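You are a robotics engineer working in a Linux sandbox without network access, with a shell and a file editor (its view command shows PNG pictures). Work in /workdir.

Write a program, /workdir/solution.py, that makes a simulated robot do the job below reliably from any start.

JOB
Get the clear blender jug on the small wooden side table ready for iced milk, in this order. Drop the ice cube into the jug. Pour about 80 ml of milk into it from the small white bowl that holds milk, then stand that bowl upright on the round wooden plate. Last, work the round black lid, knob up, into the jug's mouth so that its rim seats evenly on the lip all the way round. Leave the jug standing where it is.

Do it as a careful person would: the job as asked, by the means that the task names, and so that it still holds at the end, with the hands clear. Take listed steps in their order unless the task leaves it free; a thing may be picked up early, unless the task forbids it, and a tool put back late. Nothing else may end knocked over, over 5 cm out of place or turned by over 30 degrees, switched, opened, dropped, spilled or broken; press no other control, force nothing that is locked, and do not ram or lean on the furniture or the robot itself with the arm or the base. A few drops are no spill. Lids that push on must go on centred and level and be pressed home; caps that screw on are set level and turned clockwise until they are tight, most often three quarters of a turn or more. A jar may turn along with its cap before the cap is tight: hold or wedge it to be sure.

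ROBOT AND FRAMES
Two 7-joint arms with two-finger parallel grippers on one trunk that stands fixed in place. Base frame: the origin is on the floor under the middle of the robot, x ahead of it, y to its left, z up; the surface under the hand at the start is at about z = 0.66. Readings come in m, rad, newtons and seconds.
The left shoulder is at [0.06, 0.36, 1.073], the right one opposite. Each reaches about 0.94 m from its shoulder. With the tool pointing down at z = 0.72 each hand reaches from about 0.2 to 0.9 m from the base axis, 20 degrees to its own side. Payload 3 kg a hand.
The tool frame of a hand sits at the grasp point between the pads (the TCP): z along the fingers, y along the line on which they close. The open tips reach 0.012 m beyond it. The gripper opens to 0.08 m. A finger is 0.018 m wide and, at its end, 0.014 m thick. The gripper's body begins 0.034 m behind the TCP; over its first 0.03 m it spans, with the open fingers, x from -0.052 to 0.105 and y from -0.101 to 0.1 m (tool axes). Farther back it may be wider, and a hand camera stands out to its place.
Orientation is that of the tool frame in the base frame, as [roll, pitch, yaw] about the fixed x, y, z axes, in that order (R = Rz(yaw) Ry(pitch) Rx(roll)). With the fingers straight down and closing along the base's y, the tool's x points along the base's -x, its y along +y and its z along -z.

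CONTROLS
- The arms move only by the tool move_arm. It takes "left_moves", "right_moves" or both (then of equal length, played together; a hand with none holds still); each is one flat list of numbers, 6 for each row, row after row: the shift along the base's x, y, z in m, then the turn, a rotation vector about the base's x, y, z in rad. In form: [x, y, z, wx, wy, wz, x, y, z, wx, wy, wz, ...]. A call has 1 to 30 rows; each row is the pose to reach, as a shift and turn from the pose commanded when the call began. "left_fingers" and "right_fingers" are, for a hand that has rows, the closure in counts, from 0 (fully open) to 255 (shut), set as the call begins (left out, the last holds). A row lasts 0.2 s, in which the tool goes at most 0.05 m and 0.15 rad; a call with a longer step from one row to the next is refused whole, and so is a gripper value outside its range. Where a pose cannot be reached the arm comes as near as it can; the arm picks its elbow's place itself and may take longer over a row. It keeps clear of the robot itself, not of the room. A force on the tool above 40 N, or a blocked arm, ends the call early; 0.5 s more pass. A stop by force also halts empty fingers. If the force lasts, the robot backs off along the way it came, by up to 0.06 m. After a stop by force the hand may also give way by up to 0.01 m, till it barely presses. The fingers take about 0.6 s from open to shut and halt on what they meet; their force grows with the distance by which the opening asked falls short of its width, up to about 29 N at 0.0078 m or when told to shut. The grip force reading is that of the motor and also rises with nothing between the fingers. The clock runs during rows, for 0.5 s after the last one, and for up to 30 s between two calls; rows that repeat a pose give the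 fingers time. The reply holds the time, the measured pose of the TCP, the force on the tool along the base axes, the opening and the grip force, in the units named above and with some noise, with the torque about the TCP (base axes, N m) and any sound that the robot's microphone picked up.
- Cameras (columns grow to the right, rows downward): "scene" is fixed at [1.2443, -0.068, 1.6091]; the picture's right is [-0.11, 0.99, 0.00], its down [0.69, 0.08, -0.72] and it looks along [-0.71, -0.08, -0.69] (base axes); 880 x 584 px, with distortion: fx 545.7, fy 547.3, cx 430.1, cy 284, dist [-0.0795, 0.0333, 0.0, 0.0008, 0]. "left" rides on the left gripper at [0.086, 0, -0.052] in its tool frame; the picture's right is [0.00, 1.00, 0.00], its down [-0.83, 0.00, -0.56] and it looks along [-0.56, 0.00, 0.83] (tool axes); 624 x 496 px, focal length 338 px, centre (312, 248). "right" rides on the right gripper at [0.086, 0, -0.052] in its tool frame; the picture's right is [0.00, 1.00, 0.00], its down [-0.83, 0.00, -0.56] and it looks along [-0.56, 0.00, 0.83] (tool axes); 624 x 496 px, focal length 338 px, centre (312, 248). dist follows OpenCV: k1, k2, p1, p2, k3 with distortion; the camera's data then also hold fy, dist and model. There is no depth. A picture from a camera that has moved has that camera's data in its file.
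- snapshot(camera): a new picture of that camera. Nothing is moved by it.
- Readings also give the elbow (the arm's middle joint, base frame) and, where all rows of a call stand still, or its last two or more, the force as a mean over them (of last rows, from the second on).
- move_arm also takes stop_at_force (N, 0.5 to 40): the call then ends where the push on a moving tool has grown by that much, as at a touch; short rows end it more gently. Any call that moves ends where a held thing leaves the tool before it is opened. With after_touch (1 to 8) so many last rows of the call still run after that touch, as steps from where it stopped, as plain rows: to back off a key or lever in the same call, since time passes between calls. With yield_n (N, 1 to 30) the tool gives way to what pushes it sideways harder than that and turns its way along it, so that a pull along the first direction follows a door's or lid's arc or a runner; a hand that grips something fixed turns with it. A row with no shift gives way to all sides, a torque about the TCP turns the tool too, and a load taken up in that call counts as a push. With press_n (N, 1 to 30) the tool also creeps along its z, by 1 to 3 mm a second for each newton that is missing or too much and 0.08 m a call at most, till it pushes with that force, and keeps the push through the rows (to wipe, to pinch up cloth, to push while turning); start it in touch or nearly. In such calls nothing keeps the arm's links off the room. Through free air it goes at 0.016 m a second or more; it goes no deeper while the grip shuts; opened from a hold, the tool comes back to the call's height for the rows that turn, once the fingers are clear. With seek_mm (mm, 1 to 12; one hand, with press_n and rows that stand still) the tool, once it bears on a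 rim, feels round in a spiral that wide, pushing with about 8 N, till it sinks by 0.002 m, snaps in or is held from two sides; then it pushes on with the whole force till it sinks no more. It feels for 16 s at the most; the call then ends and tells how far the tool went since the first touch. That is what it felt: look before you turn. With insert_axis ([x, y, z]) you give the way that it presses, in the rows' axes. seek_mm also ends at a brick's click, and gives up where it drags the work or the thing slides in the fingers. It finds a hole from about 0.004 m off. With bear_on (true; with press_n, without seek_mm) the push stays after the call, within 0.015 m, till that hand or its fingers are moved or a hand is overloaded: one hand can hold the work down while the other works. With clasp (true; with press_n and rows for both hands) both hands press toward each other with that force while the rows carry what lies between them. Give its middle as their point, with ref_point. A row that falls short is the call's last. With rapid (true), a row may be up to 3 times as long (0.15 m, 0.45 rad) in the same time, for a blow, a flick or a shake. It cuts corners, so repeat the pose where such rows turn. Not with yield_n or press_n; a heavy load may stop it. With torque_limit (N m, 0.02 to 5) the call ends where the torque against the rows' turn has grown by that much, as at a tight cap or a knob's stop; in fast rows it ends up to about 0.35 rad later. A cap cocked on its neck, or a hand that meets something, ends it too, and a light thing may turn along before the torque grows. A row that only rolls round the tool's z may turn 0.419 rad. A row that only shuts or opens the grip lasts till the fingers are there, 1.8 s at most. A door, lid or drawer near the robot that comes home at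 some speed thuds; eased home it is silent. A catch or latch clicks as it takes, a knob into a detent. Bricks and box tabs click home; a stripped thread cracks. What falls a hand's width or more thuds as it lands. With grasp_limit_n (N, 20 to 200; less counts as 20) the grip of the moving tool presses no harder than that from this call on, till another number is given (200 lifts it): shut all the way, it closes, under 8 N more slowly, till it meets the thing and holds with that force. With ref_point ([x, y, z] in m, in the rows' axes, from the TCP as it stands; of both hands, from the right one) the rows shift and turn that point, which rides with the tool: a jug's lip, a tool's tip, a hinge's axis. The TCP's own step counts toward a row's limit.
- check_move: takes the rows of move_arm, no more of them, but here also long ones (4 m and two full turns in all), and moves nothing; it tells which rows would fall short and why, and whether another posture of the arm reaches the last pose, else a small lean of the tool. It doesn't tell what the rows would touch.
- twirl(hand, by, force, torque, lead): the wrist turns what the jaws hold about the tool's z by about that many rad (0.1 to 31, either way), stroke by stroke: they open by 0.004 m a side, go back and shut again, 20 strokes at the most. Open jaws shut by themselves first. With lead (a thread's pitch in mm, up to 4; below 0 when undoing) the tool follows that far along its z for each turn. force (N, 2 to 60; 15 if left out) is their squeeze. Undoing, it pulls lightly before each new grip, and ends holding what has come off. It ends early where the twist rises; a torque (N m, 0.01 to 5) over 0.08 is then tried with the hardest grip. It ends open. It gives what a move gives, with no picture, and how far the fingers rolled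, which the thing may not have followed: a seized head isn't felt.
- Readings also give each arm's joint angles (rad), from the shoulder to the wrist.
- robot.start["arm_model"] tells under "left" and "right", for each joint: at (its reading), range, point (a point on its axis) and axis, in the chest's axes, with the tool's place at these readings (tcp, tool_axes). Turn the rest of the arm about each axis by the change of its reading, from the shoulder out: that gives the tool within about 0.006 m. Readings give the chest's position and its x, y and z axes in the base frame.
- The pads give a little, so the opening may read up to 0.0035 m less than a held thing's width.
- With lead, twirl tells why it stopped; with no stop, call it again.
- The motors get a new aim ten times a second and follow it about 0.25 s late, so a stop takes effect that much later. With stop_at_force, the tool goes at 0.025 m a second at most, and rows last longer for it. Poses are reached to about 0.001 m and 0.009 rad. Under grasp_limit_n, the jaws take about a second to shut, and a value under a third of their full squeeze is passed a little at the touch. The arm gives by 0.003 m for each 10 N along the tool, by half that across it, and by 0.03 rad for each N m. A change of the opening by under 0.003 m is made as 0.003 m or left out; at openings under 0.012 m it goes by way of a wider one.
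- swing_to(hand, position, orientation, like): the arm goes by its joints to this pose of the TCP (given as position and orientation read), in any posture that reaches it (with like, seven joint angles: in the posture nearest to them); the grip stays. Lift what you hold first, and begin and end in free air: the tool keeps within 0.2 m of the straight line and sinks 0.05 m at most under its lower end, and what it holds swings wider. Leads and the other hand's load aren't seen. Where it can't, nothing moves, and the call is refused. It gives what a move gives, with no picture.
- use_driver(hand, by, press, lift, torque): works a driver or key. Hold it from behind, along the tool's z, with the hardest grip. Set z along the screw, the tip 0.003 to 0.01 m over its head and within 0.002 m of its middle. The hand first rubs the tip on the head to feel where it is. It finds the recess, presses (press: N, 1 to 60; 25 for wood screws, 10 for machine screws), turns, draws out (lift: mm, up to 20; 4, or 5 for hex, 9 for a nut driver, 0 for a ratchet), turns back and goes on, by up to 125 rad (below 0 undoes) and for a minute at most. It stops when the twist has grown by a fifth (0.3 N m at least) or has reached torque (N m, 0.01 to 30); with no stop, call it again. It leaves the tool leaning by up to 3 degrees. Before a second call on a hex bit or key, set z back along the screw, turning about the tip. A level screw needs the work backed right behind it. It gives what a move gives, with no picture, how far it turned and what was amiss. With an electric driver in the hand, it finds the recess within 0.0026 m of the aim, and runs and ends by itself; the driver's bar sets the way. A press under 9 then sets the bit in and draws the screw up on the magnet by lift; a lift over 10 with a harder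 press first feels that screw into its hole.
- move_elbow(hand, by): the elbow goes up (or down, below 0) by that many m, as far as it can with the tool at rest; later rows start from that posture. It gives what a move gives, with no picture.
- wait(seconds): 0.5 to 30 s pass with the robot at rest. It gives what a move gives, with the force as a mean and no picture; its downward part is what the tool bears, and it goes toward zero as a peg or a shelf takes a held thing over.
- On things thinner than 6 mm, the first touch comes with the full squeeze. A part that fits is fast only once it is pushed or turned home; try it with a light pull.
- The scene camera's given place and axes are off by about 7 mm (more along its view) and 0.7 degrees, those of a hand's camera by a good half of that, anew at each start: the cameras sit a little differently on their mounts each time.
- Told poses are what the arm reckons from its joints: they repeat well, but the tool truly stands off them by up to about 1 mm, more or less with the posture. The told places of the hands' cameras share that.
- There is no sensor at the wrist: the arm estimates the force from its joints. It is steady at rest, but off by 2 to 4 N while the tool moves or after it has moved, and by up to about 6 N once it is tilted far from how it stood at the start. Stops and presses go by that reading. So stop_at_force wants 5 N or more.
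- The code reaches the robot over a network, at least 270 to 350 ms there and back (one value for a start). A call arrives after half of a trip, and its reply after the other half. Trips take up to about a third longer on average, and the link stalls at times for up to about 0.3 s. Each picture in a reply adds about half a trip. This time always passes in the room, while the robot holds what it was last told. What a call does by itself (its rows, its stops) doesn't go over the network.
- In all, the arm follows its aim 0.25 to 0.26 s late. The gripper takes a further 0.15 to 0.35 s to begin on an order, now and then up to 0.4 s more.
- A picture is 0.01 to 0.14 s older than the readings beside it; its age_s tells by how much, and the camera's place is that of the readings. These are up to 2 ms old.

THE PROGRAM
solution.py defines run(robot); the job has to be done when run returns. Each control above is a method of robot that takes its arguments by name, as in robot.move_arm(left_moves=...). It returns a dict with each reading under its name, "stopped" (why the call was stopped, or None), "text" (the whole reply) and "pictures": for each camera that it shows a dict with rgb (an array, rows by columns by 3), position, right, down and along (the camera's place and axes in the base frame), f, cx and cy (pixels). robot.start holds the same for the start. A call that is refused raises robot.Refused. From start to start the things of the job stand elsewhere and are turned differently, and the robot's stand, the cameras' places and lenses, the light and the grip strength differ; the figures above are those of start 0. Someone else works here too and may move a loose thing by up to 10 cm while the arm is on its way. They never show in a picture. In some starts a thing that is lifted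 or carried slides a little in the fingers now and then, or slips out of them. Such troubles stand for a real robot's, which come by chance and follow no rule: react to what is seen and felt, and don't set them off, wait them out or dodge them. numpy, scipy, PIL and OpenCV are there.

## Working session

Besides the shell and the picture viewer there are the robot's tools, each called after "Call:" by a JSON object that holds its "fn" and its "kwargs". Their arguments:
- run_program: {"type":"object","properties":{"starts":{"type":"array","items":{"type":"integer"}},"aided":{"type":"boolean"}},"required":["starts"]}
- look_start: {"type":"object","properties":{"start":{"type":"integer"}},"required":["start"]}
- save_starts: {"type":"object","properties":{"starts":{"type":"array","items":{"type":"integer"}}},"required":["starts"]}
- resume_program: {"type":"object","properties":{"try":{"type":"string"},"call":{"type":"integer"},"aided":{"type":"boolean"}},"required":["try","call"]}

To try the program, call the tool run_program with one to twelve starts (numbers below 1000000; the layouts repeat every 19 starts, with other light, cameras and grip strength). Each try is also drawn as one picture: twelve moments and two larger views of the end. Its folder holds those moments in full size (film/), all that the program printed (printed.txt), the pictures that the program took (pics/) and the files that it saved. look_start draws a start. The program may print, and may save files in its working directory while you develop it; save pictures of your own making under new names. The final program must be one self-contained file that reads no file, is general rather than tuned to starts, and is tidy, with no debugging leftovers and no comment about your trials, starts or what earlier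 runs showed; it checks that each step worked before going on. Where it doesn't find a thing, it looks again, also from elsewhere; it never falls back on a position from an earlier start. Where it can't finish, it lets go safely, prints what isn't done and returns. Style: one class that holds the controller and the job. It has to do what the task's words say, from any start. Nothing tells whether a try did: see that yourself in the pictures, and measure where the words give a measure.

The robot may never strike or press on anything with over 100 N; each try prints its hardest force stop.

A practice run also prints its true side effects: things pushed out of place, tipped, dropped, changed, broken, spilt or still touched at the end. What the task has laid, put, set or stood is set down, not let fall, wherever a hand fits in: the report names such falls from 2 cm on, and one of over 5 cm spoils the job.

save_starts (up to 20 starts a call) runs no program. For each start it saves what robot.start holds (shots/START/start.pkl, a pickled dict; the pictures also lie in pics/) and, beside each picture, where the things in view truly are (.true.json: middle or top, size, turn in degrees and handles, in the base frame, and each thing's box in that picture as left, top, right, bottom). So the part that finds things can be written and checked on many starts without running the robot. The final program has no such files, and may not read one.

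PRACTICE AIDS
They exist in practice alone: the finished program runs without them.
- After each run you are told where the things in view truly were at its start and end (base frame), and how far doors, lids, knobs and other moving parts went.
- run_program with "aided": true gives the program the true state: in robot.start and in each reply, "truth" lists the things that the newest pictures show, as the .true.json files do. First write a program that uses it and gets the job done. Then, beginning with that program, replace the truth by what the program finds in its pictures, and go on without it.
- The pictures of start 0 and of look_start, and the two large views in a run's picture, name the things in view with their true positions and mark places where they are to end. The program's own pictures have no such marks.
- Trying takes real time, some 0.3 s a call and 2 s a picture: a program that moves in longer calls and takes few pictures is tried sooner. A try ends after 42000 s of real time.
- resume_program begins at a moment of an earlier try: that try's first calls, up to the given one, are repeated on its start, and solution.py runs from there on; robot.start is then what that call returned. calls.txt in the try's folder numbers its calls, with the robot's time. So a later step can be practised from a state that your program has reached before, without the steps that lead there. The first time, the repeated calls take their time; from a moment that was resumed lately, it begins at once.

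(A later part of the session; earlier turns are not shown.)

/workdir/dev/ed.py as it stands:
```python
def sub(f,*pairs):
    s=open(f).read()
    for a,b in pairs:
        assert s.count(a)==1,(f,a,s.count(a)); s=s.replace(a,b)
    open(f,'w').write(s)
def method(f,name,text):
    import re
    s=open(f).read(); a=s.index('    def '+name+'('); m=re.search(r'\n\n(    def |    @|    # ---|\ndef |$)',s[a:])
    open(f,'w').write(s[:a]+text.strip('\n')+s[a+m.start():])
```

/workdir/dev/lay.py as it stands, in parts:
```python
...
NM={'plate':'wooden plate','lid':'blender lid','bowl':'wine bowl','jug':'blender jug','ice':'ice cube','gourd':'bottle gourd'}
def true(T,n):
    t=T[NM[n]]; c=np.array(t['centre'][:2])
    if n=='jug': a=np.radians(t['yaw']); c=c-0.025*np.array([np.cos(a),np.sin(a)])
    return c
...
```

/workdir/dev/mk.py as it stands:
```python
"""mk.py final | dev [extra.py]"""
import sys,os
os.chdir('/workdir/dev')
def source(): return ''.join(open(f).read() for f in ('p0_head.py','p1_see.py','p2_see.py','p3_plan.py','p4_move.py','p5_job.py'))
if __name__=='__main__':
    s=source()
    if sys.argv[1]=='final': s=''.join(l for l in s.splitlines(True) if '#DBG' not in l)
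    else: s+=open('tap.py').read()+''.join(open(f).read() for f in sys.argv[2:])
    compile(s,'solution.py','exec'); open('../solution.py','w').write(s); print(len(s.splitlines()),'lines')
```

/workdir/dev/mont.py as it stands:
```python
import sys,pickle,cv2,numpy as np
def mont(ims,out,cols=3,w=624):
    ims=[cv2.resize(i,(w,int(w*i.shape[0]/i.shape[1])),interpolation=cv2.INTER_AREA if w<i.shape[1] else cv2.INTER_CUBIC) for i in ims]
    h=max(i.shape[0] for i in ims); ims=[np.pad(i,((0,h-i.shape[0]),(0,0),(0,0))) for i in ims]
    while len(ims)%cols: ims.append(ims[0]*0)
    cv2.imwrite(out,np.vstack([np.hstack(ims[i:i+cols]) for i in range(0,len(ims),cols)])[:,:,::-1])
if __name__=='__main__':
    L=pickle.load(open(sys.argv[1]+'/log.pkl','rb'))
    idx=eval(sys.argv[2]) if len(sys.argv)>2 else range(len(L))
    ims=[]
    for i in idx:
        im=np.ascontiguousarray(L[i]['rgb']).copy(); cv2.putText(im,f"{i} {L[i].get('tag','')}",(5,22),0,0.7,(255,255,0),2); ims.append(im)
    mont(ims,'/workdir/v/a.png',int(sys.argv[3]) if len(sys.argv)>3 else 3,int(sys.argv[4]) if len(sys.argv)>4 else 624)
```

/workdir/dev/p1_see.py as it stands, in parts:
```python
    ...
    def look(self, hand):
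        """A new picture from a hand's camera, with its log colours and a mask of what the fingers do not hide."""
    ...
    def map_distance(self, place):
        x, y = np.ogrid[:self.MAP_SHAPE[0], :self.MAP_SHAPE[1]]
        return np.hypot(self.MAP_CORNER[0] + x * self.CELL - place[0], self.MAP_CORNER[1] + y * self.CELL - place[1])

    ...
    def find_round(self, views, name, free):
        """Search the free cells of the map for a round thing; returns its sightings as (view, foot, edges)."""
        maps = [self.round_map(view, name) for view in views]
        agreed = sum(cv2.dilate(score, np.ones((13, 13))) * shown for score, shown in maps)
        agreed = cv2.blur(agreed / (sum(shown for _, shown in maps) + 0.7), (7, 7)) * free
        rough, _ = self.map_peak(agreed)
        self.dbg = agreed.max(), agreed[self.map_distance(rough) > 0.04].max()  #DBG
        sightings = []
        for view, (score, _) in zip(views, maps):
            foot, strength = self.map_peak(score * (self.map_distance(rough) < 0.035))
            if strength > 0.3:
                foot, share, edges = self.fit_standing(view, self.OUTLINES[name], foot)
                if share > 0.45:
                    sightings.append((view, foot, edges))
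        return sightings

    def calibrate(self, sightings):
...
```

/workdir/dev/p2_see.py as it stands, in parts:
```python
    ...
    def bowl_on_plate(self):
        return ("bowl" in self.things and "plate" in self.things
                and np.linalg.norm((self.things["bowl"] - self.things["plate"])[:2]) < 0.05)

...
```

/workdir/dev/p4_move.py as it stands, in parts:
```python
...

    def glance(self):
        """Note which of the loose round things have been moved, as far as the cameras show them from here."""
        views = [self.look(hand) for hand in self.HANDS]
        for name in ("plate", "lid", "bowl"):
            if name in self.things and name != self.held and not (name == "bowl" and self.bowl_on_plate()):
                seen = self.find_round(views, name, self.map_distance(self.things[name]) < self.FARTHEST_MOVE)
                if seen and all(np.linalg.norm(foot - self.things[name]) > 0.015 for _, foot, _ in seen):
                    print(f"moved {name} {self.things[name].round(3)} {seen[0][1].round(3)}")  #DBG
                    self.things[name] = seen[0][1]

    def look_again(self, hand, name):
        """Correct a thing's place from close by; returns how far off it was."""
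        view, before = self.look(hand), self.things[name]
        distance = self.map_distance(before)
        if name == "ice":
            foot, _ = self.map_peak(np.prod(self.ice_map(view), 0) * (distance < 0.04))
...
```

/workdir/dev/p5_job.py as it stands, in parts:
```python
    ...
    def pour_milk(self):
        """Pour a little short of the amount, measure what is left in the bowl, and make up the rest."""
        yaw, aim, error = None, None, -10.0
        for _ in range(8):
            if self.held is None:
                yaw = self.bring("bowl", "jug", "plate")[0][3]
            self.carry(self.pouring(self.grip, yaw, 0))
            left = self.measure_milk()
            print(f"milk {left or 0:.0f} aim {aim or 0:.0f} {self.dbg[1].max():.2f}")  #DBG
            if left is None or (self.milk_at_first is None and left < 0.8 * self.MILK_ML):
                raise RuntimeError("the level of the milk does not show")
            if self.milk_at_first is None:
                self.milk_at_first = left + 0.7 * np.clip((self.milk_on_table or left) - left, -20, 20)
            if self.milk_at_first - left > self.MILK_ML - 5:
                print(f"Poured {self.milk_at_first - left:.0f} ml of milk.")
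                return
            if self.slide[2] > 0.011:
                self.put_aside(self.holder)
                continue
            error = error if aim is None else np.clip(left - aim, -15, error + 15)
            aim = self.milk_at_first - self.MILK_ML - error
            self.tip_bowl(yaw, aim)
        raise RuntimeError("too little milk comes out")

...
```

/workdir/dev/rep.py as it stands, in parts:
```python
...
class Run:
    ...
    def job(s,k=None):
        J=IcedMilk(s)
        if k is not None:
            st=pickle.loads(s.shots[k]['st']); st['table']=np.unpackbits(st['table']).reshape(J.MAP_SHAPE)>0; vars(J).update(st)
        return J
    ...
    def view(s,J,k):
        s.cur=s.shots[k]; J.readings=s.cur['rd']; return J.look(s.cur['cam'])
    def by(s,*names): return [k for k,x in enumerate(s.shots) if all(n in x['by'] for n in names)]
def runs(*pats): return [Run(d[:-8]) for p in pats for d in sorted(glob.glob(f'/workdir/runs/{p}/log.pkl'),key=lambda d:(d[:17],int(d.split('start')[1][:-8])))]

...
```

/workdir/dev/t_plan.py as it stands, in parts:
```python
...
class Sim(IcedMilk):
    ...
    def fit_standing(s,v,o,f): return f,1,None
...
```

```bash
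cd /workdir/dev && python3 - <<'E'
from rep import *
R=Run('019_start14'); print(R.shots[3]['T'])
E
cat lay.py | head -30; ls ../runs | tail -30
```

```text
{'ice cube': {'name': 'ice cube', 'centre': [0.416, -0.176, 0.674], 'size': [0.03, 0.03, 0.028], 'yaw': -170.0, 'tilt': 0, 'foot_top_z': [0.66, 0.688]}, 'blender jug': {'name': 'blender jug', 'centre': [0.356, 0.192, 0.763], 'size': [0.19, 0.136, 0.205], 'yaw': 154.0, 'tilt': 0, 'foot_top_z': [0.66, 0.865], 'handles': [[0.281, 0.229, 0.787]]}, 'wine bowl': {'name': 'wine bowl', 'centre': [0.604, 0.18, 0.687], 'size': [0.104, 0.104, 0.053], 'yaw': 80.0, 'tilt': 0, 'foot_top_z': [0.66, 0.713]}, 'wooden plate': {'name': 'wooden plate', 'centre': [0.74, -0.256, 0.669], 'size': [0.22, 0.22, 0.018], 'yaw': -67.0, 'tilt': 0, 'foot_top_z': [0.66, 0.678]}, 'blender lid': {'name': 'blender lid', 'centre': [0.352, -0.312, 0.679], 'size': [0.148, 0.144, 0.039], 'yaw': 73.0, 'tilt': 0, 'foot_top_z': [0.66, 0.699], 'handles': [[0.352, -0.312, 0.693]]}}
import pickle,glob,numpy as np
NM={'plate':'wooden plate','lid':'blender lid','bowl':'wine bowl','jug':'blender jug','ice':'ice cube','gourd':'bottle gourd'}
def true(T,n):
    t=T[NM[n]]; c=np.array(t['centre'][:2])
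    if n=='jug': a=np.radians(t['yaw']); c=c-0.025*np.array([np.cos(a),np.sin(a)])
    return c
if __name__=='__main__':
    out={}
    for s in range(19):
        L=pickle.load(open(glob.glob(f'../runs/0[01][90]_start{s}/log.pkl')[0],'rb')); T=L[-1]['truth']; out[s]=T
        print(s,[k for k in T if k not in NM.values()],T.get('bottle gourd'))
    pickle.dump(out,open('lay.pkl','wb'))
012_start4
013_start0
014_start0
014_start1
015_start0
015_start12
015_start5
015_start9
016_start0
016_start1
016_start12
016_start2
016_start5
016_start9
017_start12
017_start2
017_start3
017_start4
017_start5
017_start6
017_start7
017_start8
018_start10
018_start11
018_start13
018_start14
019_start10
019_start11
019_start13
019_start14
```

```bash
cd /workdir/dev && cat > t_gl.py <<'E'
from rep import *
for R in runs(sys.argv[1]):
    ks=R.by('glance')
    for a,b in zip(ks[::2],ks[1::2]):
        J=R.job(a); V=[R.view(J,a),R.view(J,b)]
        T=R.shots[b]['T']; out=[]
        for name in ('plate','lid','bowl'):
            if name not in J.things or name==J.held: continue
            c=true(T,name)
            seen=J.find_round(V,name,J.map_distance(J.things[name])<J.FARTHEST_MOVE)
            old=[J.fit_standing(v,J.OUTLINES[name],J.things[name]) for v in V]
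            out.append('%s off%.0f new[%s] ag %.2f/%.2f old[%s]'%(name,1e3*np.linalg.norm(c[:2]-J.things[name][:2]),' '.join('%.0f:%.2f'%(1e3*np.linalg.norm(f[:2]-c[:2]),len(e[0])/120) for _,f,e in seen),*J.dbg,' '.join('%.0f:%.2f'%(1e3*np.linalg.norm(f-J.things[name]),s) for f,s,_ in old)))
        print(R.d[-8:],a,' | '.join(out))
        if '14' in R.d[-3:]: mont([v['rgb'] for v in V],f'../v/gl{a}.png',2,624)
E
python3 t_gl.py "019*"; python3 t_gl.py "018*"
```

```text
_start10 10 plate off1 new[1:1.00 1:0.52] ag 0.59/0.23 old[1:1.00 0:0.52] | lid off0 new[1:0.62] ag 0.18/0.12 old[1:0.63 0:0.00] | bowl off1 new[1:1.00 1:1.00] ag 0.69/0.25 old[0:1.00 0:1.00]
_start11 10 plate off1 new[3:0.96] ag 0.39/0.26 old[2:0.96 0:0.04] | lid off0 new[7:0.97 1:0.66] ag 0.35/0.18 old[6:0.97 1:0.65] | bowl off1 new[1:1.00 1:1.00] ag 0.69/0.23 old[0:1.00 1:1.00]
_start13 10 plate off0 new[2:0.99] ag 0.39/0.30 old[2:0.98 0:0.00] | lid off1 new[2:0.95] ag 0.24/0.18 old[2:0.95 1:0.38] | bowl off1 new[2:1.00 1:0.68] ag 0.66/0.25 old[0:1.00 1:0.68]
_start14 10 plate off0 new[11:0.93] ag 0.31/0.19 old[7:0.94 0:0.00] | lid off1 new[64:0.85] ag 0.20/0.18 old[2:0.72 0:0.00] | bowl off2 new[3:1.00 2:1.00] ag 0.69/0.30 old[0:1.00 0:1.00]
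_start14 19 plate off0 new[1:1.00] ag 0.52/0.30 old[0:0.28 1:1.00] | lid off64 new[0:0.88 2:0.99] ag 0.37/0.18 old[3:0.39 7:0.60]
_start14 24 plate off0 new[1:1.00] ag 0.53/0.22 old[0:0.00 1:1.00] | lid off0 new[2:1.00] ag 0.38/0.14 old[0:0.00 3:1.00] | bowl off1 new[0:0.84 28:0.56] ag 0.42/0.14 old[0:0.84 1:0.55]
```

View /workdir/v/gl10.png

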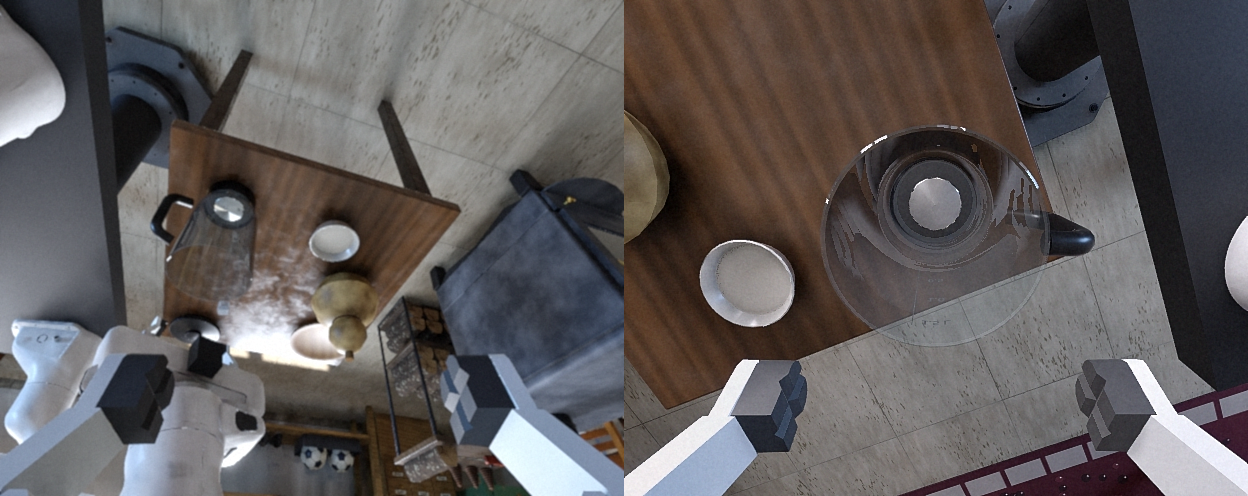

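```bash
cd /workdir/dev && python3 - <<'E'
from ed import *
sub('p1_see.py',
('''returns its sightings as (view, foot, edges)."""''','''returns sightings (view, foot, edges), best first."""'''),
('''                    sightings.append((view, foot, edges))
        return sightings
''','''                    sightings.append((share, (view, foot, edges)))
        return [sighting for _, sighting in sorted(sightings, key=lambda entry: -entry[0])]
'''))
method('p4_move.py','glance','''
    def glance(self):
        """Note which of the loose round things have been moved, as far as the cameras show them from here."""
        views = [self.look(hand) for hand in self.HANDS]
        for name in ("plate", "lid", "bowl"):
            if name not in self.things or name == self.held or (name == "bowl" and self.bowl_on_plate()):
                continue
            seen = self.find_round(views, name, self.map_distance(self.things[name]) < self.FARTHEST_MOVE)
            if seen and all(np.linalg.norm(foot - self.things[name]) > 0.015 for _, foot, _ in seen):
                old, new = (max(self.fit_standing(view, self.OUTLINES[name], foot)[1] for view in views)
                            for foot in (self.things[name], seen[0][1]))
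                print(f"moved? {name} {self.things[name].round(3)} {seen[0][1].round(3)} {old:.2f} {new:.2f}")  #DBG
                if new > max(0.7, old + 0.25):
                    self.things[name] = seen[0][1]
''')
sub('p5_job.py',
('left + 0.7 * np.clip(','left + 0.85 * np.clip('),
('> self.MILK_ML - 5:','> self.MILK_ML - 3:'),
)
E
python3 mk.py dev; cat ../runs/019_start1*/printed.txt | grep -v '^g ' | cut -c1-200 | head -80
```

```text
1183 lines
on table 105 ml
pick bowl left [-45.  19.   0.] z 0.0409 w 0.0027
bring bowl jug left [-135.  -33.    0.] t 95.6
milk 117 aim 0 0.88
milk 39 aim 39 0.61
milk 26 aim 29 0.59
Poured 83 ml of milk.
clock 161.5 cpu 12
on table 119 ml
pick bowl left [-22. -19.   0.] z 0.0423 w 0.0042
on table 119 ml
pick bowl left [-29. -19.   0.] z 0.0412 w 0.0027
bring bowl jug left [-67.  32.   1.] t 103.3
milk 117 aim 0 0.85
milk 50 aim 48 0.83
milk 36 aim 37 0.87
Poured 82 ml of milk.
clock 161.3 cpu 12
saw bowl [-0.2  2.6 -1. ] 0.82
on table 114 ml
pick bowl left [-45. -19.   0.] z 0.0423 w 0.006
on table 113 ml
pick bowl left [-19. -19.   0.] z 0.0417 w 0.0029
bring bowl jug left [-67.  33.  -1.] t 108.1
milk 49 aim 48 0.74
milk 35 aim 38 0.73
Poured 83 ml of milk.
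clock 167.2 cpu 12
moved lid [ 0.351 -0.312  0.66 ] [ 0.346 -0.248  0.66 ]
saw bowl [0.9 2.9 0.1] 0.82
on table 117 ml
pick bowl left [-45. -19.   0.] z 0.0427 w 0.003
bring bowl jug left [-23.  31.  -7.] t 91.2
moved lid [ 0.346 -0.248  0.66 ] [ 0.352 -0.312  0.66 ]
bring bowl [0.47 0.  ] left [-180.  -19.    9.] t 132.8
on table 40 ml
pick bowl right [ 90. -19.   0.] z 0.0408 w 0.0026
bring bowl jug right [22. 32. -3.] t 202.7
milk 40 aim 39 0.89
milk 30 aim 29 0.83
Poured 79 ml of milk.
clock 247.4 cpu 16
```

Call:
{"fn": "run_program", "kwargs": {"starts": [10,11,12,13,14,15,16,17,18,0,1,9], "aided": true}}

```text
start 10: the program ran to its end; ended at 401 s after 153 calls; force stops 0; side effects: none; picture: runs/020_start10/film.png
truly, at the start (base frame, m): ice cube middle [0.305, -0.135, 0.674], turned 155.0 degrees; blender jug middle [0.398, -0.002, 0.763], turned -173.0 degrees; wine bowl middle [0.479, 0.296, 0.687], turned -156.0 degrees; wooden plate middle [0.699, -0.199, 0.669], turned 44.0 degrees; blender lid middle [0.401, -0.284, 0.679], turned -139.0 degrees; bottle gourd middle [0.768, 0.12, 0.765], turned 90.0 degrees
truly, at the end (base frame, m): blender jug middle [0.399, -0.002, 0.763], turned -173.0 degrees; wine bowl middle [0.7, -0.2, 0.705], turned 157.0 degrees; wooden plate middle [0.699, -0.199, 0.669], turned 44.0 degrees; blender lid middle [0.423, 0.001, 0.872], turned -94.0 degrees
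pick ice left [65.  0.  0.] z 0.0182 w 0.03
ice change 1.14
on table 107 ml
pick bowl left [-45.  19.   0.] z 0.0415 w 0.0027
bring bowl jug left [-22. -32.  -1.] t 169.1
milk 116 aim 0 0.81
milk 40 aim 38 0.73
milk 27 aim 26 0.56
Poured 82 ml of milk.
bring bowl [0.42 0.21] left [-45.  19.  -1.] t 227.9
put bowl [0.4235 0.2145 0.6612] F [-0.5, -1.1, 0.8]
on table 28 ml
pick bowl right [ 90. -19.   0.] z 0.0416 w 0.0027
bring bowl plate right [ 45. -19.   0.] t 284.4
put bowl [ 0.7002 -0.1993  0.6782] F [0.8, -0.4, 0.4]
bowl stands 0.82
pick lid right [45.  0.  0.] z 0.0386 w 0.051
bring lid jug right [90.  0.  0.] t 350.1
lid gap 0.0017 F [0.2, -0.8, 3.2]
knob [-0.0004  0.0002 -0.    ] 0.97 gap -0.0000 F [-2.7, -1.6, 7.5]
clock 400.6 cpu 21

start 11: the program ran to its end; ended at 318 s after 131 calls; force stops 1, the hardest at 41 N; side effects: none; picture: runs/020_start11/film.png
truly, at the start (base frame, m): ice cube middle [0.345, -0.09, 0.674], turned 48.0 degrees; blender jug middle [0.377, 0.141, 0.763], turned 169.0 degrees; wine bowl middle [0.427, 0.315, 0.687], turned -103.0 degrees; wooden plate middle [0.733, -0.184, 0.669], turned 152.0 degrees; blender lid middle [0.468, -0.065, 0.679], turned -93.0 degrees
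truly, at the end (base frame, m): blender jug middle [0.379, 0.141, 0.763], turned 169.0 degrees; wine bowl middle [0.734, -0.184, 0.705], turned -22.0 degrees; wooden plate middle [0.733, -0.184, 0.669], turned 152.0 degrees; blender lid middle [0.403, 0.137, 0.872], turned -93.0 degrees
pick ice right [47.  0.  0.] z 0.0183 w 0.03
ice change 1.04
on table 122 ml
pick bowl left [-22. -19.   0.] z 0.0417 w 0.0047
on table 119 ml
pick bowl left [-32. -19.   0.] z 0.0409 w 0.0027
bring bowl jug left [-45.  32.  -0.] t 144.6
milk 119 aim 0 0.86
milk 50 aim 49 0.92
milk 36 aim 37 0.84
Poured 83 ml of milk.
bring bowl plate left [ 45. -19.   1.] t 200.1
put bowl [ 0.7337 -0.1841  0.6781] F [-2.5, 1.1, 4.5]
bowl stands 0.81
pick lid right [68.  0.  0.] z 0.0383 w 0.0507
bring lid jug right [68.  0.  0.] t 271.1
lid gap 0.0045 F [0.6, 0.3, -1.0]
knob [ 0.0015  0.0005 -0.    ] 0.99 gap -0.0008 F [-3.1, -4.7, 13.2]
clock 318.1 cpu 19

start 12: the program ran to its end; ended at 353 s after 149 calls; force stops 0; side effects: none; picture: runs/020_start12/film.png
truly, at the start (base frame, m): ice cube middle [0.758, 0.085, 0.674], turned -45.0 degrees; blender jug middle [0.694, -0.157, 0.763], turned -169.0 degrees; wine bowl middle [0.421, -0.291, 0.687], turned 83.0 degrees; wooden plate middle [0.413, 0.251, 0.669], turned -118.0 degrees; blender lid middle [0.755, 0.281, 0.679], turned 15.0 degrees
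truly, at the end (base frame, m): blender jug middle [0.695, -0.157, 0.763], turned -169.0 degrees; wine bowl middle [0.414, 0.252, 0.705], turned 90.0 degrees; wooden plate middle [0.413, 0.251, 0.669], turned -117.0 degrees; blender lid middle [0.72, -0.152, 0.872], turned -30.0 degrees
pick ice left [-46.   0.   0.] z 0.0176 w 0.0301
ice change 1.28
on table 122 ml
pick bowl right [22. 19.  0.] z 0.0418 w 0.0029
bring bowl jug right [ 46. -31.  -6.] t 134.1
milk 120 aim 0 0.89
milk 52 aim 52 0.86
milk 41 aim 41 0.85
Poured 81 ml of milk.
bring bowl plate right [22. 20.  1.] t 189.8
put bowl [0.4128 0.2499 0.6788] F [-1.1, -1.6, 2.9]
bowl stands 0.82
pick lid left [-22.   0.   0.] z 0.0381 w 0.0509
bring lid [0.6  0.06] left [-45.  -0.   1.] t 256.5
put lid [0.5974 0.0557 0.6603] F [-1.7, -1.2, -1.1]
pick lid right [68.  0.  0.] z 0.0378 w 0.0499
bring lid jug right [45.  0.  0.] t 308.2
lid gap 0.0073 F [-0.2, -1.4, 3.7]
knob [ 0.0004  0.0012 -0.    ] 0.99 gap -0.0003 F [-4.5, -1.9, 15.5]
clock 353.3 cpu 21

start 13: the program ran to its end; ended at 401 s after 161 calls; force stops 0; side effects: none; picture: runs/020_start13/film.png
truly, at the start (base frame, m): ice cube middle [0.531, -0.019, 0.674], turned -171.0 degrees; blender jug middle [0.43, 0.101, 0.763], turned 92.0 degrees; wine bowl middle [0.616, 0.173, 0.687], turned 94.0 degrees; wooden plate middle [0.861, -0.209, 0.669], turned -84.0 degrees; blender lid middle [0.551, -0.218, 0.679], turned 44.0 degrees
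truly, at the end (base frame, m): blender jug middle [0.431, 0.102, 0.763], turned 92.0 degrees; wine bowl middle [0.861, -0.208, 0.705], turned -135.0 degrees; wooden plate middle [0.861, -0.209, 0.669], turned -84.0 degrees; blender lid middle [0.432, 0.077, 0.872], turned 67.0 degrees
pick ice right [-80.   0.  43.] z 0.0186 w 0.03
ice change 1.05
saw bowl [-0.2  3.1 -1. ] 0.83
on table 113 ml
pick bowl left [-45. -19.   0.] z 0.0412 w 0.006
on table 113 ml
pick bowl left [-19. -19.   0.] z 0.0414 w 0.0029
bring bowl jug left [-67.  33.  -0.] t 163.8
g [ 0  1  4  1 -2] 0.97 2.9; milk 129 aim 0 0.79
milk 45 aim 45 0.71
milk 31 aim 35 0.80
Poured 84 ml of milk.
bring bowl [ 0.61 -0.02] left [-158.  -19.    1.] t 221.3
put bowl [ 0.6131 -0.02    0.6579] F [0.2, 1.7, 5.1]
on table 31 ml
pick bowl right [67. 19.  0.] z 0.0413 w 0.0029
bring bowl plate right [-22.  19.   0.] t 283.9
put bowl [ 0.8606 -0.2079  0.6785] F [0.0, 0.2, 0.7]
bowl stands 0.82
pick lid right [45.  0.  0.] z 0.0377 w 0.0514
bring lid jug right [68. -0. -0.] t 352.0
lid gap 0.0016 F [0.8, 0.4, -0.3]
knob [ 0.0005  0.0008 -0.    ] 1.00 gap -0.0007 F [-2.4, -1.7, 12.8]
clock 401.1 cpu 21

start 14: the program ran to its end; ended at 376 s after 151 calls; force stops 0; side effects: none; picture: runs/020_start14/film.png
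truly, at the start (base frame, m): ice cube middle [0.416, -0.176, 0.674], turned -170.0 degrees; blender jug middle [0.356, 0.192, 0.763], turned 154.0 degrees; wine bowl middle [0.604, 0.18, 0.687], turned 80.0 degrees; wooden plate middle [0.74, -0.256, 0.669], turned -67.0 degrees; blender lid middle [0.352, -0.312, 0.679], turned 73.0 degrees
truly, at the end (base frame, m): blender jug middle [0.356, 0.192, 0.763], turned 154.0 degrees; wine bowl middle [0.741, -0.256, 0.705], turned -112.0 degrees; wooden plate middle [0.74, -0.256, 0.669], turned -67.0 degrees; blender lid middle [0.379, 0.181, 0.872], turned 120.0 degrees
moved? lid [ 0.352 -0.312  0.66 ] [ 0.347 -0.251  0.66 ] 0.72 0.78
pick ice right [10.  0.  0.] z 0.0176 w 0.03
ice change 0.91
moved? lid [ 0.352 -0.312  0.66 ] [ 0.349 -0.26   0.659] 0.76 0.84
saw bowl [ 1.1  2.4 -0.2] 0.83
on table 117 ml
pick bowl left [-45. -19.   0.] z 0.0424 w 0.0026
bring bowl jug left [-44.  32.  -4.] t 134.1
milk 116 aim 0 0.82
milk 47 aim 47 0.71
milk 38 aim 37 0.65
Poured 79 ml of milk.
bring bowl [0.47 0.  ] left [-180.  -19.    5.] t 190.6
put bowl [0.4736 0.0014 0.6598] F [-1.3, -1.5, 0.8]
on table 38 ml
pick bowl right [ 90. -19.   0.] z 0.0421 w 0.0026
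bring bowl plate right [ 45. -20.  -1.] t 257.8
put bowl [ 0.7402 -0.2561  0.6798] F [-2.3, -2.5, 0.8]
bowl stands 0.82
pick lid left [-90.   0.   0.] z 0.0378 w 0.0498
bring lid jug left [-45.   0.   0.] t 328.6
lid gap 0.0060 F [1.5, -3.1, 3.1]
knob [ 0.0004 -0.0011 -0.    ] 1.00 gap -0.0003 F [-2.3, -0.7, 7.6]
clock 375.5 cpu 21

start 15: the program ran to its end; ended at 380 s after 151 calls; force stops 0; side effects: none; picture: runs/020_start15/film.png
truly, at the start (base frame, m): ice cube middle [0.347, -0.153, 0.674], turned 166.0 degrees; blender jug middle [0.47, 0.096, 0.763], turned 117.0 degrees; wine bowl middle [0.741, 0.153, 0.687], turned -95.0 degrees; wooden plate middle [0.792, -0.301, 0.669], turned 59.0 degrees; blender lid middle [0.38, -0.31, 0.679], turned -69.0 degrees
truly, at the end (base frame, m): blender jug middle [0.47, 0.096, 0.763], turned 117.0 degrees; wine bowl middle [0.794, -0.3, 0.705], turned 67.0 degrees; wooden plate middle [0.792, -0.301, 0.669], turned 59.0 degrees; blender lid middle [0.482, 0.074, 0.872], turned -47.0 degrees
pick ice left [-104.    0.    0.] z 0.0174 w 0.0301
ice change 1.01
on table 110 ml
pick bowl left [-22. -19.   0.] z 0.0404 w 0.0028
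bring bowl jug left [-45.  32.   2.] t 149.8
milk 123 aim 0 0.94
milk 40 aim 42 0.78
milk 28 aim 34 0.78
Poured 83 ml of milk.
bring bowl [ 0.54 -0.12] left [-180.  -19.   -2.] t 204.7
put bowl [ 0.5358 -0.1211  0.66  ] F [-0.9, -2.2, 2.4]
on table 28 ml
pick bowl right [45. 19.  0.] z 0.0412 w 0.0028
bring bowl plate right [ 0. 19.  1.] t 268.5
put bowl [ 0.7928 -0.3013  0.6774] F [-1.5, -3.2, 9.1]
bowl stands 0.82
pick lid left [-90.   0.   0.] z 0.0381 w 0.0508
bring lid jug left [-68.   0.   0.] t 333.5
lid gap 0.0069 F [-0.6, -1.3, 1.3]
knob [ 0.0005 -0.0001  0.    ] 0.99 gap 0.0003 F [-2.6, -1.3, 13.3]
clock 379.6 cpu 21

start 16: the program ran to its end; ended at 429 s after 185 calls; force stops 0; side effects: cunca tipped; spilled 32 ml or g; something was spilt; picture: runs/020_start16/film.png
truly, at the start (base frame, m): ice cube middle [0.385, -0.02, 0.674], turned 109.0 degrees; blender jug middle [0.514, 0.047, 0.763], turned -107.0 degrees; wine bowl middle [0.723, 0.219, 0.687], turned 155.0 degrees; wooden plate middle [0.808, -0.251, 0.669], turned 79.0 degrees; blender lid middle [0.445, -0.271, 0.679], turned -84.0 degrees
truly, at the end (base frame, m): blender jug middle [0.514, 0.047, 0.763], turned -107.0 degrees; wine bowl middle [0.494, 0.228, 0.033], turned 142.0 degrees; wooden plate middle [0.808, -0.251, 0.669], turned 79.0 degrees; blender lid middle [0.445, -0.271, 0.679], turned -84.0 degrees
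pick ice right [19.  0.  0.] z 0.0187 w 0.0299
ice change 0.86
on table 110 ml
pick bowl left [-22. -19.   0.] z 0.0420 w 0.0059
on table 111 ml
pick bowl left [-49. -19.   0.] z 0.0409 w 0.0029
bring bowl jug left [-46.  32.  -2.] t 151.5
milk 108 aim 0 0.92
milk 47 aim 41 0.91
milk 28 aim 26 0.89
Poured 82 ml of milk.
bring bowl [0.35 0.18] left [-45. -20.  -1.] t 209.8
put bowl [0.3457 0.177  0.6616] F [-0.7, 1.9, 0.4]
saw bowl [-23.3 -28.8   0.9] 0.26
on table 0 ml
saw bowl [13.6 -2.4 -1.8] 0.44
on table 0 ml
saw bowl [-21.2  -7.2  -2.1] 0.51
on table 0 ml
saw bowl [19.2 -3.1 -0.8] 0.40
on table 0 ml
saw bowl [-18.9 -22.7  -1.3] 0.53
on table 0 ml
Trouble: no firm hold on the bowl
moved? bowl [ 0.776 -0.16   0.661] [ 0.749 -0.151  0.66 ] 0.68 0.68
saw bowl [-11.1 -37.8  -1.3] 0.34
on table 0 ml
saw bowl [12.7 41.6 -3.7] 0.29
on table 0 ml
Trouble: no hand can get at the bowl
moved? bowl [ 0.762 -0.153  0.661] [ 0.681 -0.041  0.66 ] 0.65 0.91
Trouble: no hand can get at the bowl
moved? bowl [ 0.753 -0.151  0.66 ] [ 0.681 -0.041  0.66 ] 0.77 0.90
saw bowl [ 7.2 38.5 -3.5] 0.36
on table 0 ml
Trouble: no hand can get at the bowl
moved? bowl [ 0.778 -0.161  0.661] [ 0.748 -0.151  0.66 ] 0.62 0.76
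saw bowl [ 1.6 37.7  2.9] 0.37
on table 0 ml
saw bowl [12.7 41.3 -4.9] 0.37
on table 0 ml
Trouble: no hand can get at the bowl
Not done: the bowl is not on the plate
Not done: the lid is not seated
clock 429.2 cpu 31

start 17: the program ran to its end; ended at 371 s after 152 calls; force stops 0; side effects: none; picture: runs/020_start17/film.png
truly, at the start (base frame, m): ice cube middle [0.342, -0.336, 0.674], turned -83.0 degrees; blender jug middle [0.371, -0.021, 0.763], turned 105.0 degrees; wine bowl middle [0.764, 0.138, 0.687], turned 48.0 degrees; wooden plate middle [0.706, -0.332, 0.669], turned 86.0 degrees; blender lid middle [0.484, -0.31, 0.679], turned 166.0 degrees
truly, at the end (base frame, m): blender jug middle [0.372, -0.021, 0.763], turned 105.0 degrees; wine bowl middle [0.708, -0.332, 0.705], turned 45.0 degrees; wooden plate middle [0.706, -0.332, 0.669], turned 86.0 degrees; blender lid middle [0.379, -0.045, 0.872], turned -167.0 degrees
pick ice right [ 7.  0. 14.] z 0.0189 w 0.0301
ice change 1.01
moved? lid [ 0.484 -0.31   0.66 ] [ 0.472 -0.25   0.659] 0.74 0.90
on table 117 ml
pick bowl left [-22. -19.   0.] z 0.0417 w 0.0029
bring bowl jug left [-68.  32.  -3.] t 136.4
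milk 114 aim 0 0.76
milk 48 aim 47 0.66
milk 38 aim 36 0.56
Poured 79 ml of milk.
bring bowl [0.56 0.1 ] left [-45. -19.   1.] t 197.1
put bowl [0.5645 0.0954 0.66  ] F [0.2, 0.6, 2.5]
on table 38 ml
pick bowl right [ -0. -19.   0.] z 0.0420 w 0.0029
bring bowl plate right [ 22. -19.   0.] t 251.8
put bowl [ 0.7068 -0.3307  0.6789] F [-2.4, -0.7, -0.1]
bowl stands 0.82
saw lid [-16.2  34.8  -1.9] 0.20
saw lid [0.1 4.7 0.8] 1.00
pick lid right [45.  0.  0.] z 0.0387 w 0.0512
bring lid jug right [68. -0.  0.] t 324.4
lid gap 0.0069 F [0.0, 0.1, 0.2]
knob [ 0.0006  0.0001 -0.    ] 1.00 gap -0.0003 F [-1.5, -1.9, 9.9]
clock 370.5 cpu 21

start 18: the program ran to its end; ended at 305 s after 130 calls; force stops 0; side effects: none; picture: runs/020_start18/film.png
truly, at the start (base frame, m): ice cube middle [0.34, -0.077, 0.674], turned -62.0 degrees; blender jug middle [0.53, -0.107, 0.763], turned -167.0 degrees; wine bowl middle [0.483, 0.136, 0.687], turned 173.0 degrees; wooden plate middle [0.776, -0.295, 0.669], turned -6.0 degrees; blender lid middle [0.43, -0.33, 0.679], turned 103.0 degrees
truly, at the end (base frame, m): blender jug middle [0.53, -0.107, 0.763], turned -167.0 degrees; wine bowl middle [0.777, -0.294, 0.705], turned -180.0 degrees; wooden plate middle [0.776, -0.295, 0.669], turned -6.0 degrees; blender lid middle [0.555, -0.102, 0.872], turned 125.0 degrees
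pick ice right [28.  0.  0.] z 0.0178 w 0.03
ice change 1.04
saw bowl [0.5 2.6 0.2] 0.82
on table 111 ml
pick bowl right [ 90. -19.   0.] z 0.0424 w 0.0051
on table 111 ml
pick bowl right [102. -19.   0.] z 0.0411 w 0.0027
bring bowl jug right [45. 32. -0.] t 139.9
milk 107 aim 0 0.90
milk 37 aim 41 0.68
milk 31 aim 34 0.69
Poured 80 ml of milk.
bring bowl plate right [112. -19.  -1.] t 198.5
put bowl [ 0.7768 -0.2964  0.6791] F [-0.9, -1.4, 5.3]
bowl stands 0.81
pick lid right [22.  0.  0.] z 0.0385 w 0.0504
bring lid jug right [45. -0.  0.] t 259.8
lid gap 0.0072 F [-0.6, 1.7, 0.6]
knob [ 0.0006  0.0002 -0.    ] 0.97 gap -0.0003 F [-4.6, -2.4, 12.6]
clock 305.2 cpu 19

start 0: the program ran to its end; ended at 373 s after 156 calls; force stops 0; side effects: none; picture: runs/020_start0/film.png
truly, at the start (base frame, m): ice cube middle [0.576, -0.34, 0.674], turned 16.0 degrees; blender jug middle [0.41, -0.051, 0.763], turned -17.0 degrees; wine bowl middle [0.709, 0.147, 0.687], turned -43.0 degrees; wooden plate middle [0.735, -0.315, 0.669], turned -10.0 degrees; blender lid middle [0.465, -0.352, 0.679], turned 86.0 degrees
truly, at the end (base frame, m): blender jug middle [0.41, -0.051, 0.763], turned -17.0 degrees; wine bowl middle [0.734, -0.315, 0.705], turned -68.0 degrees; wooden plate middle [0.735, -0.315, 0.669], turned -10.0 degrees; blender lid middle [0.387, -0.044, 0.872], turned 140.0 degrees
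pick ice right [14.  0. 14.] z 0.0178 w 0.0301
ice change 0.87
on table 117 ml
pick bowl left [-45.  19.   0.] z 0.0419 w 0.0064
on table 117 ml
pick bowl left [-65.  19.   0.] z 0.0411 w 0.0029
bring bowl jug left [-90. -33.  -1.] t 151.2
milk 120 aim 0 0.61
milk 50 aim 48 0.69
milk 36 aim 35 0.75
Poured 82 ml of milk.
bring bowl [0.58 0.08] left [-112.   19.    0.] t 208.4
put bowl [0.5767 0.0813 0.66  ] F [1.5, 0.6, 1.0]
on table 35 ml
pick bowl right [ 23. -19.   0.] z 0.0409 w 0.0029
bring bowl plate right [ 45. -18.   1.] t 262.2
put bowl [ 0.7356 -0.3142  0.6772] F [-3.4, 0.1, 3.1]
bowl stands 0.80
pick lid right [22.  0.  0.] z 0.0382 w 0.0512
bring lid jug right [68. -0.  0.] t 325.7
lid gap 0.0024 F [-1.1, 1.5, -1.7]
knob [ 0.0009  0.0002 -0.    ] 0.99 gap -0.0002 F [-3.6, -1.5, 8.4]
clock 372.7 cpu 21

start 1: the program ran to its end; ended at 295 s after 121 calls; force stops 0; side effects: none; picture: runs/020_start1/film.png
truly, at the start (base frame, m): ice cube middle [0.316, -0.019, 0.674], turned -35.0 degrees; blender jug middle [0.456, -0.001, 0.763], turned 178.0 degrees; wine bowl middle [0.492, 0.206, 0.687], turned -79.0 degrees; wooden plate middle [0.629, -0.323, 0.669], turned 86.0 degrees; blender lid middle [0.402, -0.334, 0.679], turned -97.0 degrees; bottle gourd middle [0.7, 0.038, 0.765], turned 90.0 degrees
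truly, at the end (base frame, m): blender jug middle [0.457, -0.001, 0.763], turned 178.0 degrees; wine bowl middle [0.63, -0.323, 0.705], turned -135.0 degrees; wooden plate middle [0.629, -0.323, 0.669], turned 86.0 degrees; blender lid middle [0.482, -0.001, 0.872], turned -51.0 degrees
pick ice right [147.   0.  29.] z 0.0175 w 0.03
ice change 0.82
on table 107 ml
pick bowl right [ 68. -19.   0.] z 0.0418 w 0.0027
bring bowl jug right [46. 32. -4.] t 130.9
milk 110 aim 0 0.50
milk 43 aim 37 0.71
milk 19 aim 22 0.61
Poured 88 ml of milk.
bring bowl plate right [ 22. -19.   4.] t 186.7
put bowl [ 0.6296 -0.3231  0.6782] F [-0.8, 0.1, 1.4]
bowl stands 0.82
pick lid right [22.  0.  0.] z 0.0379 w 0.0513
bring lid jug right [68.  0.  0.] t 245.0
lid gap 0.0030 F [-0.7, 0.2, 2.8]
knob [ 0.0007  0.0005 -0.    ] 0.99 gap -0.0003 F [-4.4, -0.9, 13.3]
clock 294.4 cpu 18

start 9: the program ran to its end; ended at 466 s after 203 calls; force stops 1, the hardest at 40 N; side effects: none; picture: runs/020_start9/film.png
truly, at the start (base frame, m): ice cube middle [0.398, -0.178, 0.674], turned 142.0 degrees; blender jug middle [0.536, -0.079, 0.763], turned 114.0 degrees; wine bowl middle [0.677, 0.177, 0.687], turned 137.0 degrees; wooden plate middle [0.72, -0.323, 0.669], turned 1.0 degrees; blender lid middle [0.43, -0.304, 0.679], turned -87.0 degrees
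truly, at the end (base frame, m): blender jug middle [0.536, -0.079, 0.763], turned 115.0 degrees; wine bowl middle [0.721, -0.32, 0.705], turned 45.0 degrees; wooden plate middle [0.72, -0.323, 0.669], turned 1.0 degrees; blender lid middle [0.547, -0.102, 0.872], turned -63.0 degrees
pick ice right [52.  0.  0.] z 0.0176 w 0.0299
ice change 0.48
on table 107 ml
pick bowl right [ 90. -19.   0.] z 0.0418 w 0.0062
saw bowl [ 1.5  2.2 -0.1] 0.82
on table 110 ml
pick bowl left [-25. -19.   0.] z 0.0416 w 0.0029
bring bowl jug left [-22.  33.  -3.] t 155.5
milk 111 aim 0 0.79
milk 38 aim 40 0.82
milk 28 aim 32 0.88
Poured 82 ml of milk.
bring bowl [0.52 0.14] left [-45. -19.   2.] t 213.7
put bowl [0.5165 0.1436 0.6603] F [-0.6, 0.6, 0.3]
on table 28 ml
pick bowl right [90. 19.  0.] z 0.0408 w 0.0029
bring bowl plate right [22. 19. -0.] t 266.2
put bowl [ 0.7198 -0.3229  0.6796] F [0.2, 0.7, 0.7]
bowl stands 0.82
pick lid right [22.  0.  0.] z 0.0383 w 0.0506
g [-1 -1 13  0  0] 1.00 51.0; bring lid jug right [45. -0. -0.] t 329.1
g [-2  2 14  0  0] 0.60 51.0; g [-7  2 26  0  0] 0.90 51.0; lid gap -0.0140 F [-0.1, 1.1, 1.9]
knob [ 0.0031  0.0024 -0.    ] 0.53 gap -0.0678 F [-1.2, 0.5, -0.9]
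Trouble: the lid is not down on the lip
pick lid right [22.  0.  0.] z 0.0377 w 0.0504
bring lid jug right [45. -0. -0.] t 419.3
lid gap 0.0029 F [-1.9, 1.0, 2.0]
knob [ 0.0009  0.0002 -0.    ] 0.99 gap -0.0016 F [-3.7, -1.3, 13.4]
clock 466.0 cpu 26
```

View /workdir/runs/020_start16/film.png

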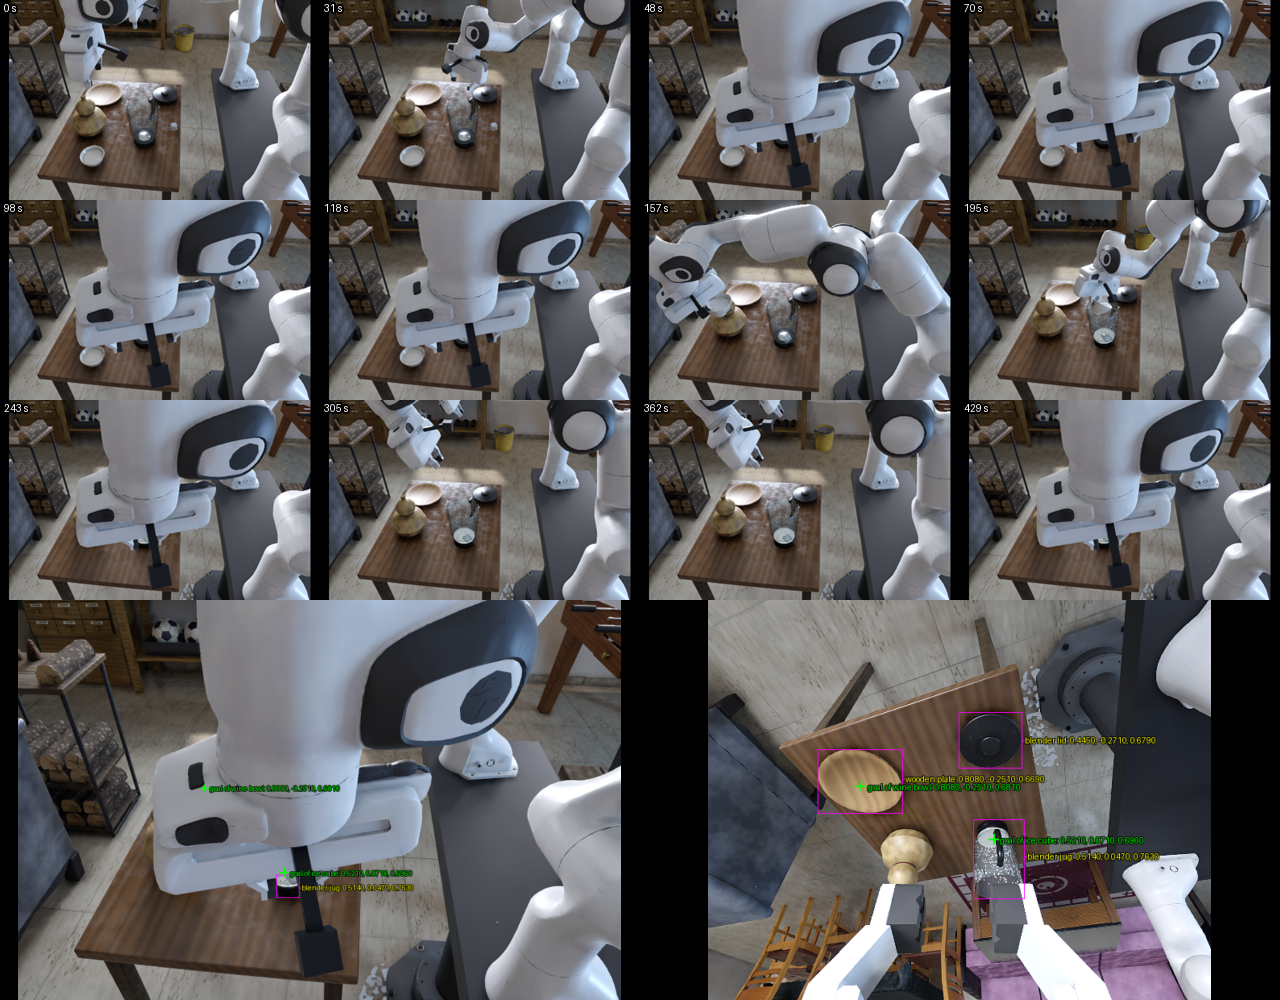

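```bash
cd /workdir/dev && cat > tl.py <<'E'
from rep import *
R=Run(sys.argv[1]); t0,t1=map(float,sys.argv[2:4]); nm=sys.argv[4]; h=sys.argv[5]
k=0
for i,e in enumerate(R.L):
    r=e[2]
    if e[0]=='snapshot': k+=1
    if 'clock' not in r or not t0<=r['clock']<=t1: continue
    t=r.get('truth') or []; T={x['name']:x for x in (t['things'] if isinstance(t,dict) else t)}; o=T.get(NM[nm])
    print(i,'#%d'%(k-1) if e[0]=='snapshot' else e[0][:5],r['clock'],'<'.join(x for x in e[4][:4]),r.get(h+'_position'),np.round(r.get(h+'_orientation',[0]),2),r.get(h+'_width'),r.get(h+'_contact_force'),r.get('stopped') or '',(o['centre'],o['tilt']) if o else '',r.get('sound',''))
E
python3 tl.py 020_start16 205 262 bowl left
```

```text
80 move_ 205.9 send<follow<tip_bowl<pour_milk [0.5635, 0.1129, 0.8926] [-2.8   0.01  2.36] 0.0029 [1.7, -1.2, -2.6]  ([0.534, 0.081, 0.878], 1) 
81 move_ 207.4 send<follow<carry<pour_milk [0.5635, 0.1128, 0.8943] [-2.8   0.01  2.36] 0.0029 [1.2, -1.1, -3.3]  ([0.534, 0.082, 0.879], 1) 
82 wait 209.8 measure_milk<pour_milk<work<MAIN [0.5635, 0.1128, 0.8943] [-2.8   0.01  2.36] 0.0029 [1.2, -1.1, -3.3]  ([0.534, 0.082, 0.879], 1) 
86 move_ 214.9 send<follow<carry<bring:bowl [0.5631, 0.1128, 0.9903] [-2.8   0.01  2.36] 0.0029 [2.2, 0.9, -5.0]  ([0.533, 0.081, 0.976], 1) 
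87 move_ 219.0 send<follow<carry<bring:bowl [0.3758, 0.2051, 0.9908] [-2.79  0.02  2.37] 0.0029 [0.3, 1.6, -2.1]  ([0.346, 0.173, 0.976], 1) 
89 move_ 224.7 send<follow<carry<put:bowl [0.3756, 0.2059, 0.7305] [-2.8   0.02  2.36] 0.0029 [0.8, 1.1, -1.6]  ([0.346, 0.174, 0.716], 1) 
91 move_ 228.0 send<follow<put:bowl<put_aside [0.3767, 0.2055, 0.7123] [-2.8   0.02  2.36] 0.0029 [-0.2, 1.5, -1.5]  ([0.347, 0.174, 0.697], 0) 
92 move_ 231.1 send<touch<put:bowl<put_aside [0.3762, 0.2062, 0.7014] [-2.8   0.02  2.36] 0.0029 [-0.7, 1.9, 0.4] stopped in row 11 (left hand): the force on the tool changed by as much as was asked; the commanded pose now lies on the row's line, as far along as the tool got ([0.347, 0.175, 0.687], 1) 
94 move_ 233.5 stay<set_fingers<let_go:bowl<put:bowl [0.3761, 0.206, 0.7014] [-2.8   0.02  2.36] 0.0249 [-0.5, 0.4, -1.0]  ([0.34, 0.175, 0.685], 15) 
95 move_ 236.2 send<follow<let_go:bowl<put:bowl [0.3867, 0.2178, 0.7478] [-2.8   0.02  2.36] 0.0249 [0.2, 0.5, -3.4]  ([0.476, 0.211, 0.035], 57) 
98 move_ 243.5 send<follow<rest<pick:bowl [0.4341, 0.5401, 1.1978] [-3.14  0.18  1.89] 0.0249 [-0.1, -0.5, 1.5]  ([0.494, 0.228, 0.033], 56) 
99 move_ 245.0 stay<set_fingers<pick:bowl<bring:bowl [0.4343, 0.5402, 1.1982] [-3.14  0.18  1.89] 0.0249 [0.0, 0.1, 1.6]  ([0.494, 0.228, 0.033], 56) 
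100 move_ 249.5 send<follow<pick:bowl<bring:bowl [0.4344, 0.5402, 1.1982] [-3.14  0.18  1.89] 0.0249 [0.9, 0.3, 2.0]  ([0.494, 0.228, 0.033], 56) 
101 move_ 254.0 send<follow<pick:bowl<bring:bowl [0.4342, 0.5402, 1.1983] [-3.14  0.18  1.89] 0.0249 [0.7, -0.1, 1.8]  ([0.494, 0.228, 0.033], 56) 
104 move_ 256.4 stay<set_fingers<pick:bowl<bring:bowl [0.4343, 0.5402, 1.1982] [-3.14  0.18  1.89] 0.0249 [0.8, 0.0, 1.8]  ([0.494, 0.228, 0.033], 56) 
105 move_ 260.7 send<follow<pick:bowl<bring:bowl [0.4344, 0.5403, 1.1982] [-3.14  0.18  1.89] 0.0249 [1.3, -0.9, 0.8]  ([0.494, 0.228, 0.033], 56) 
```

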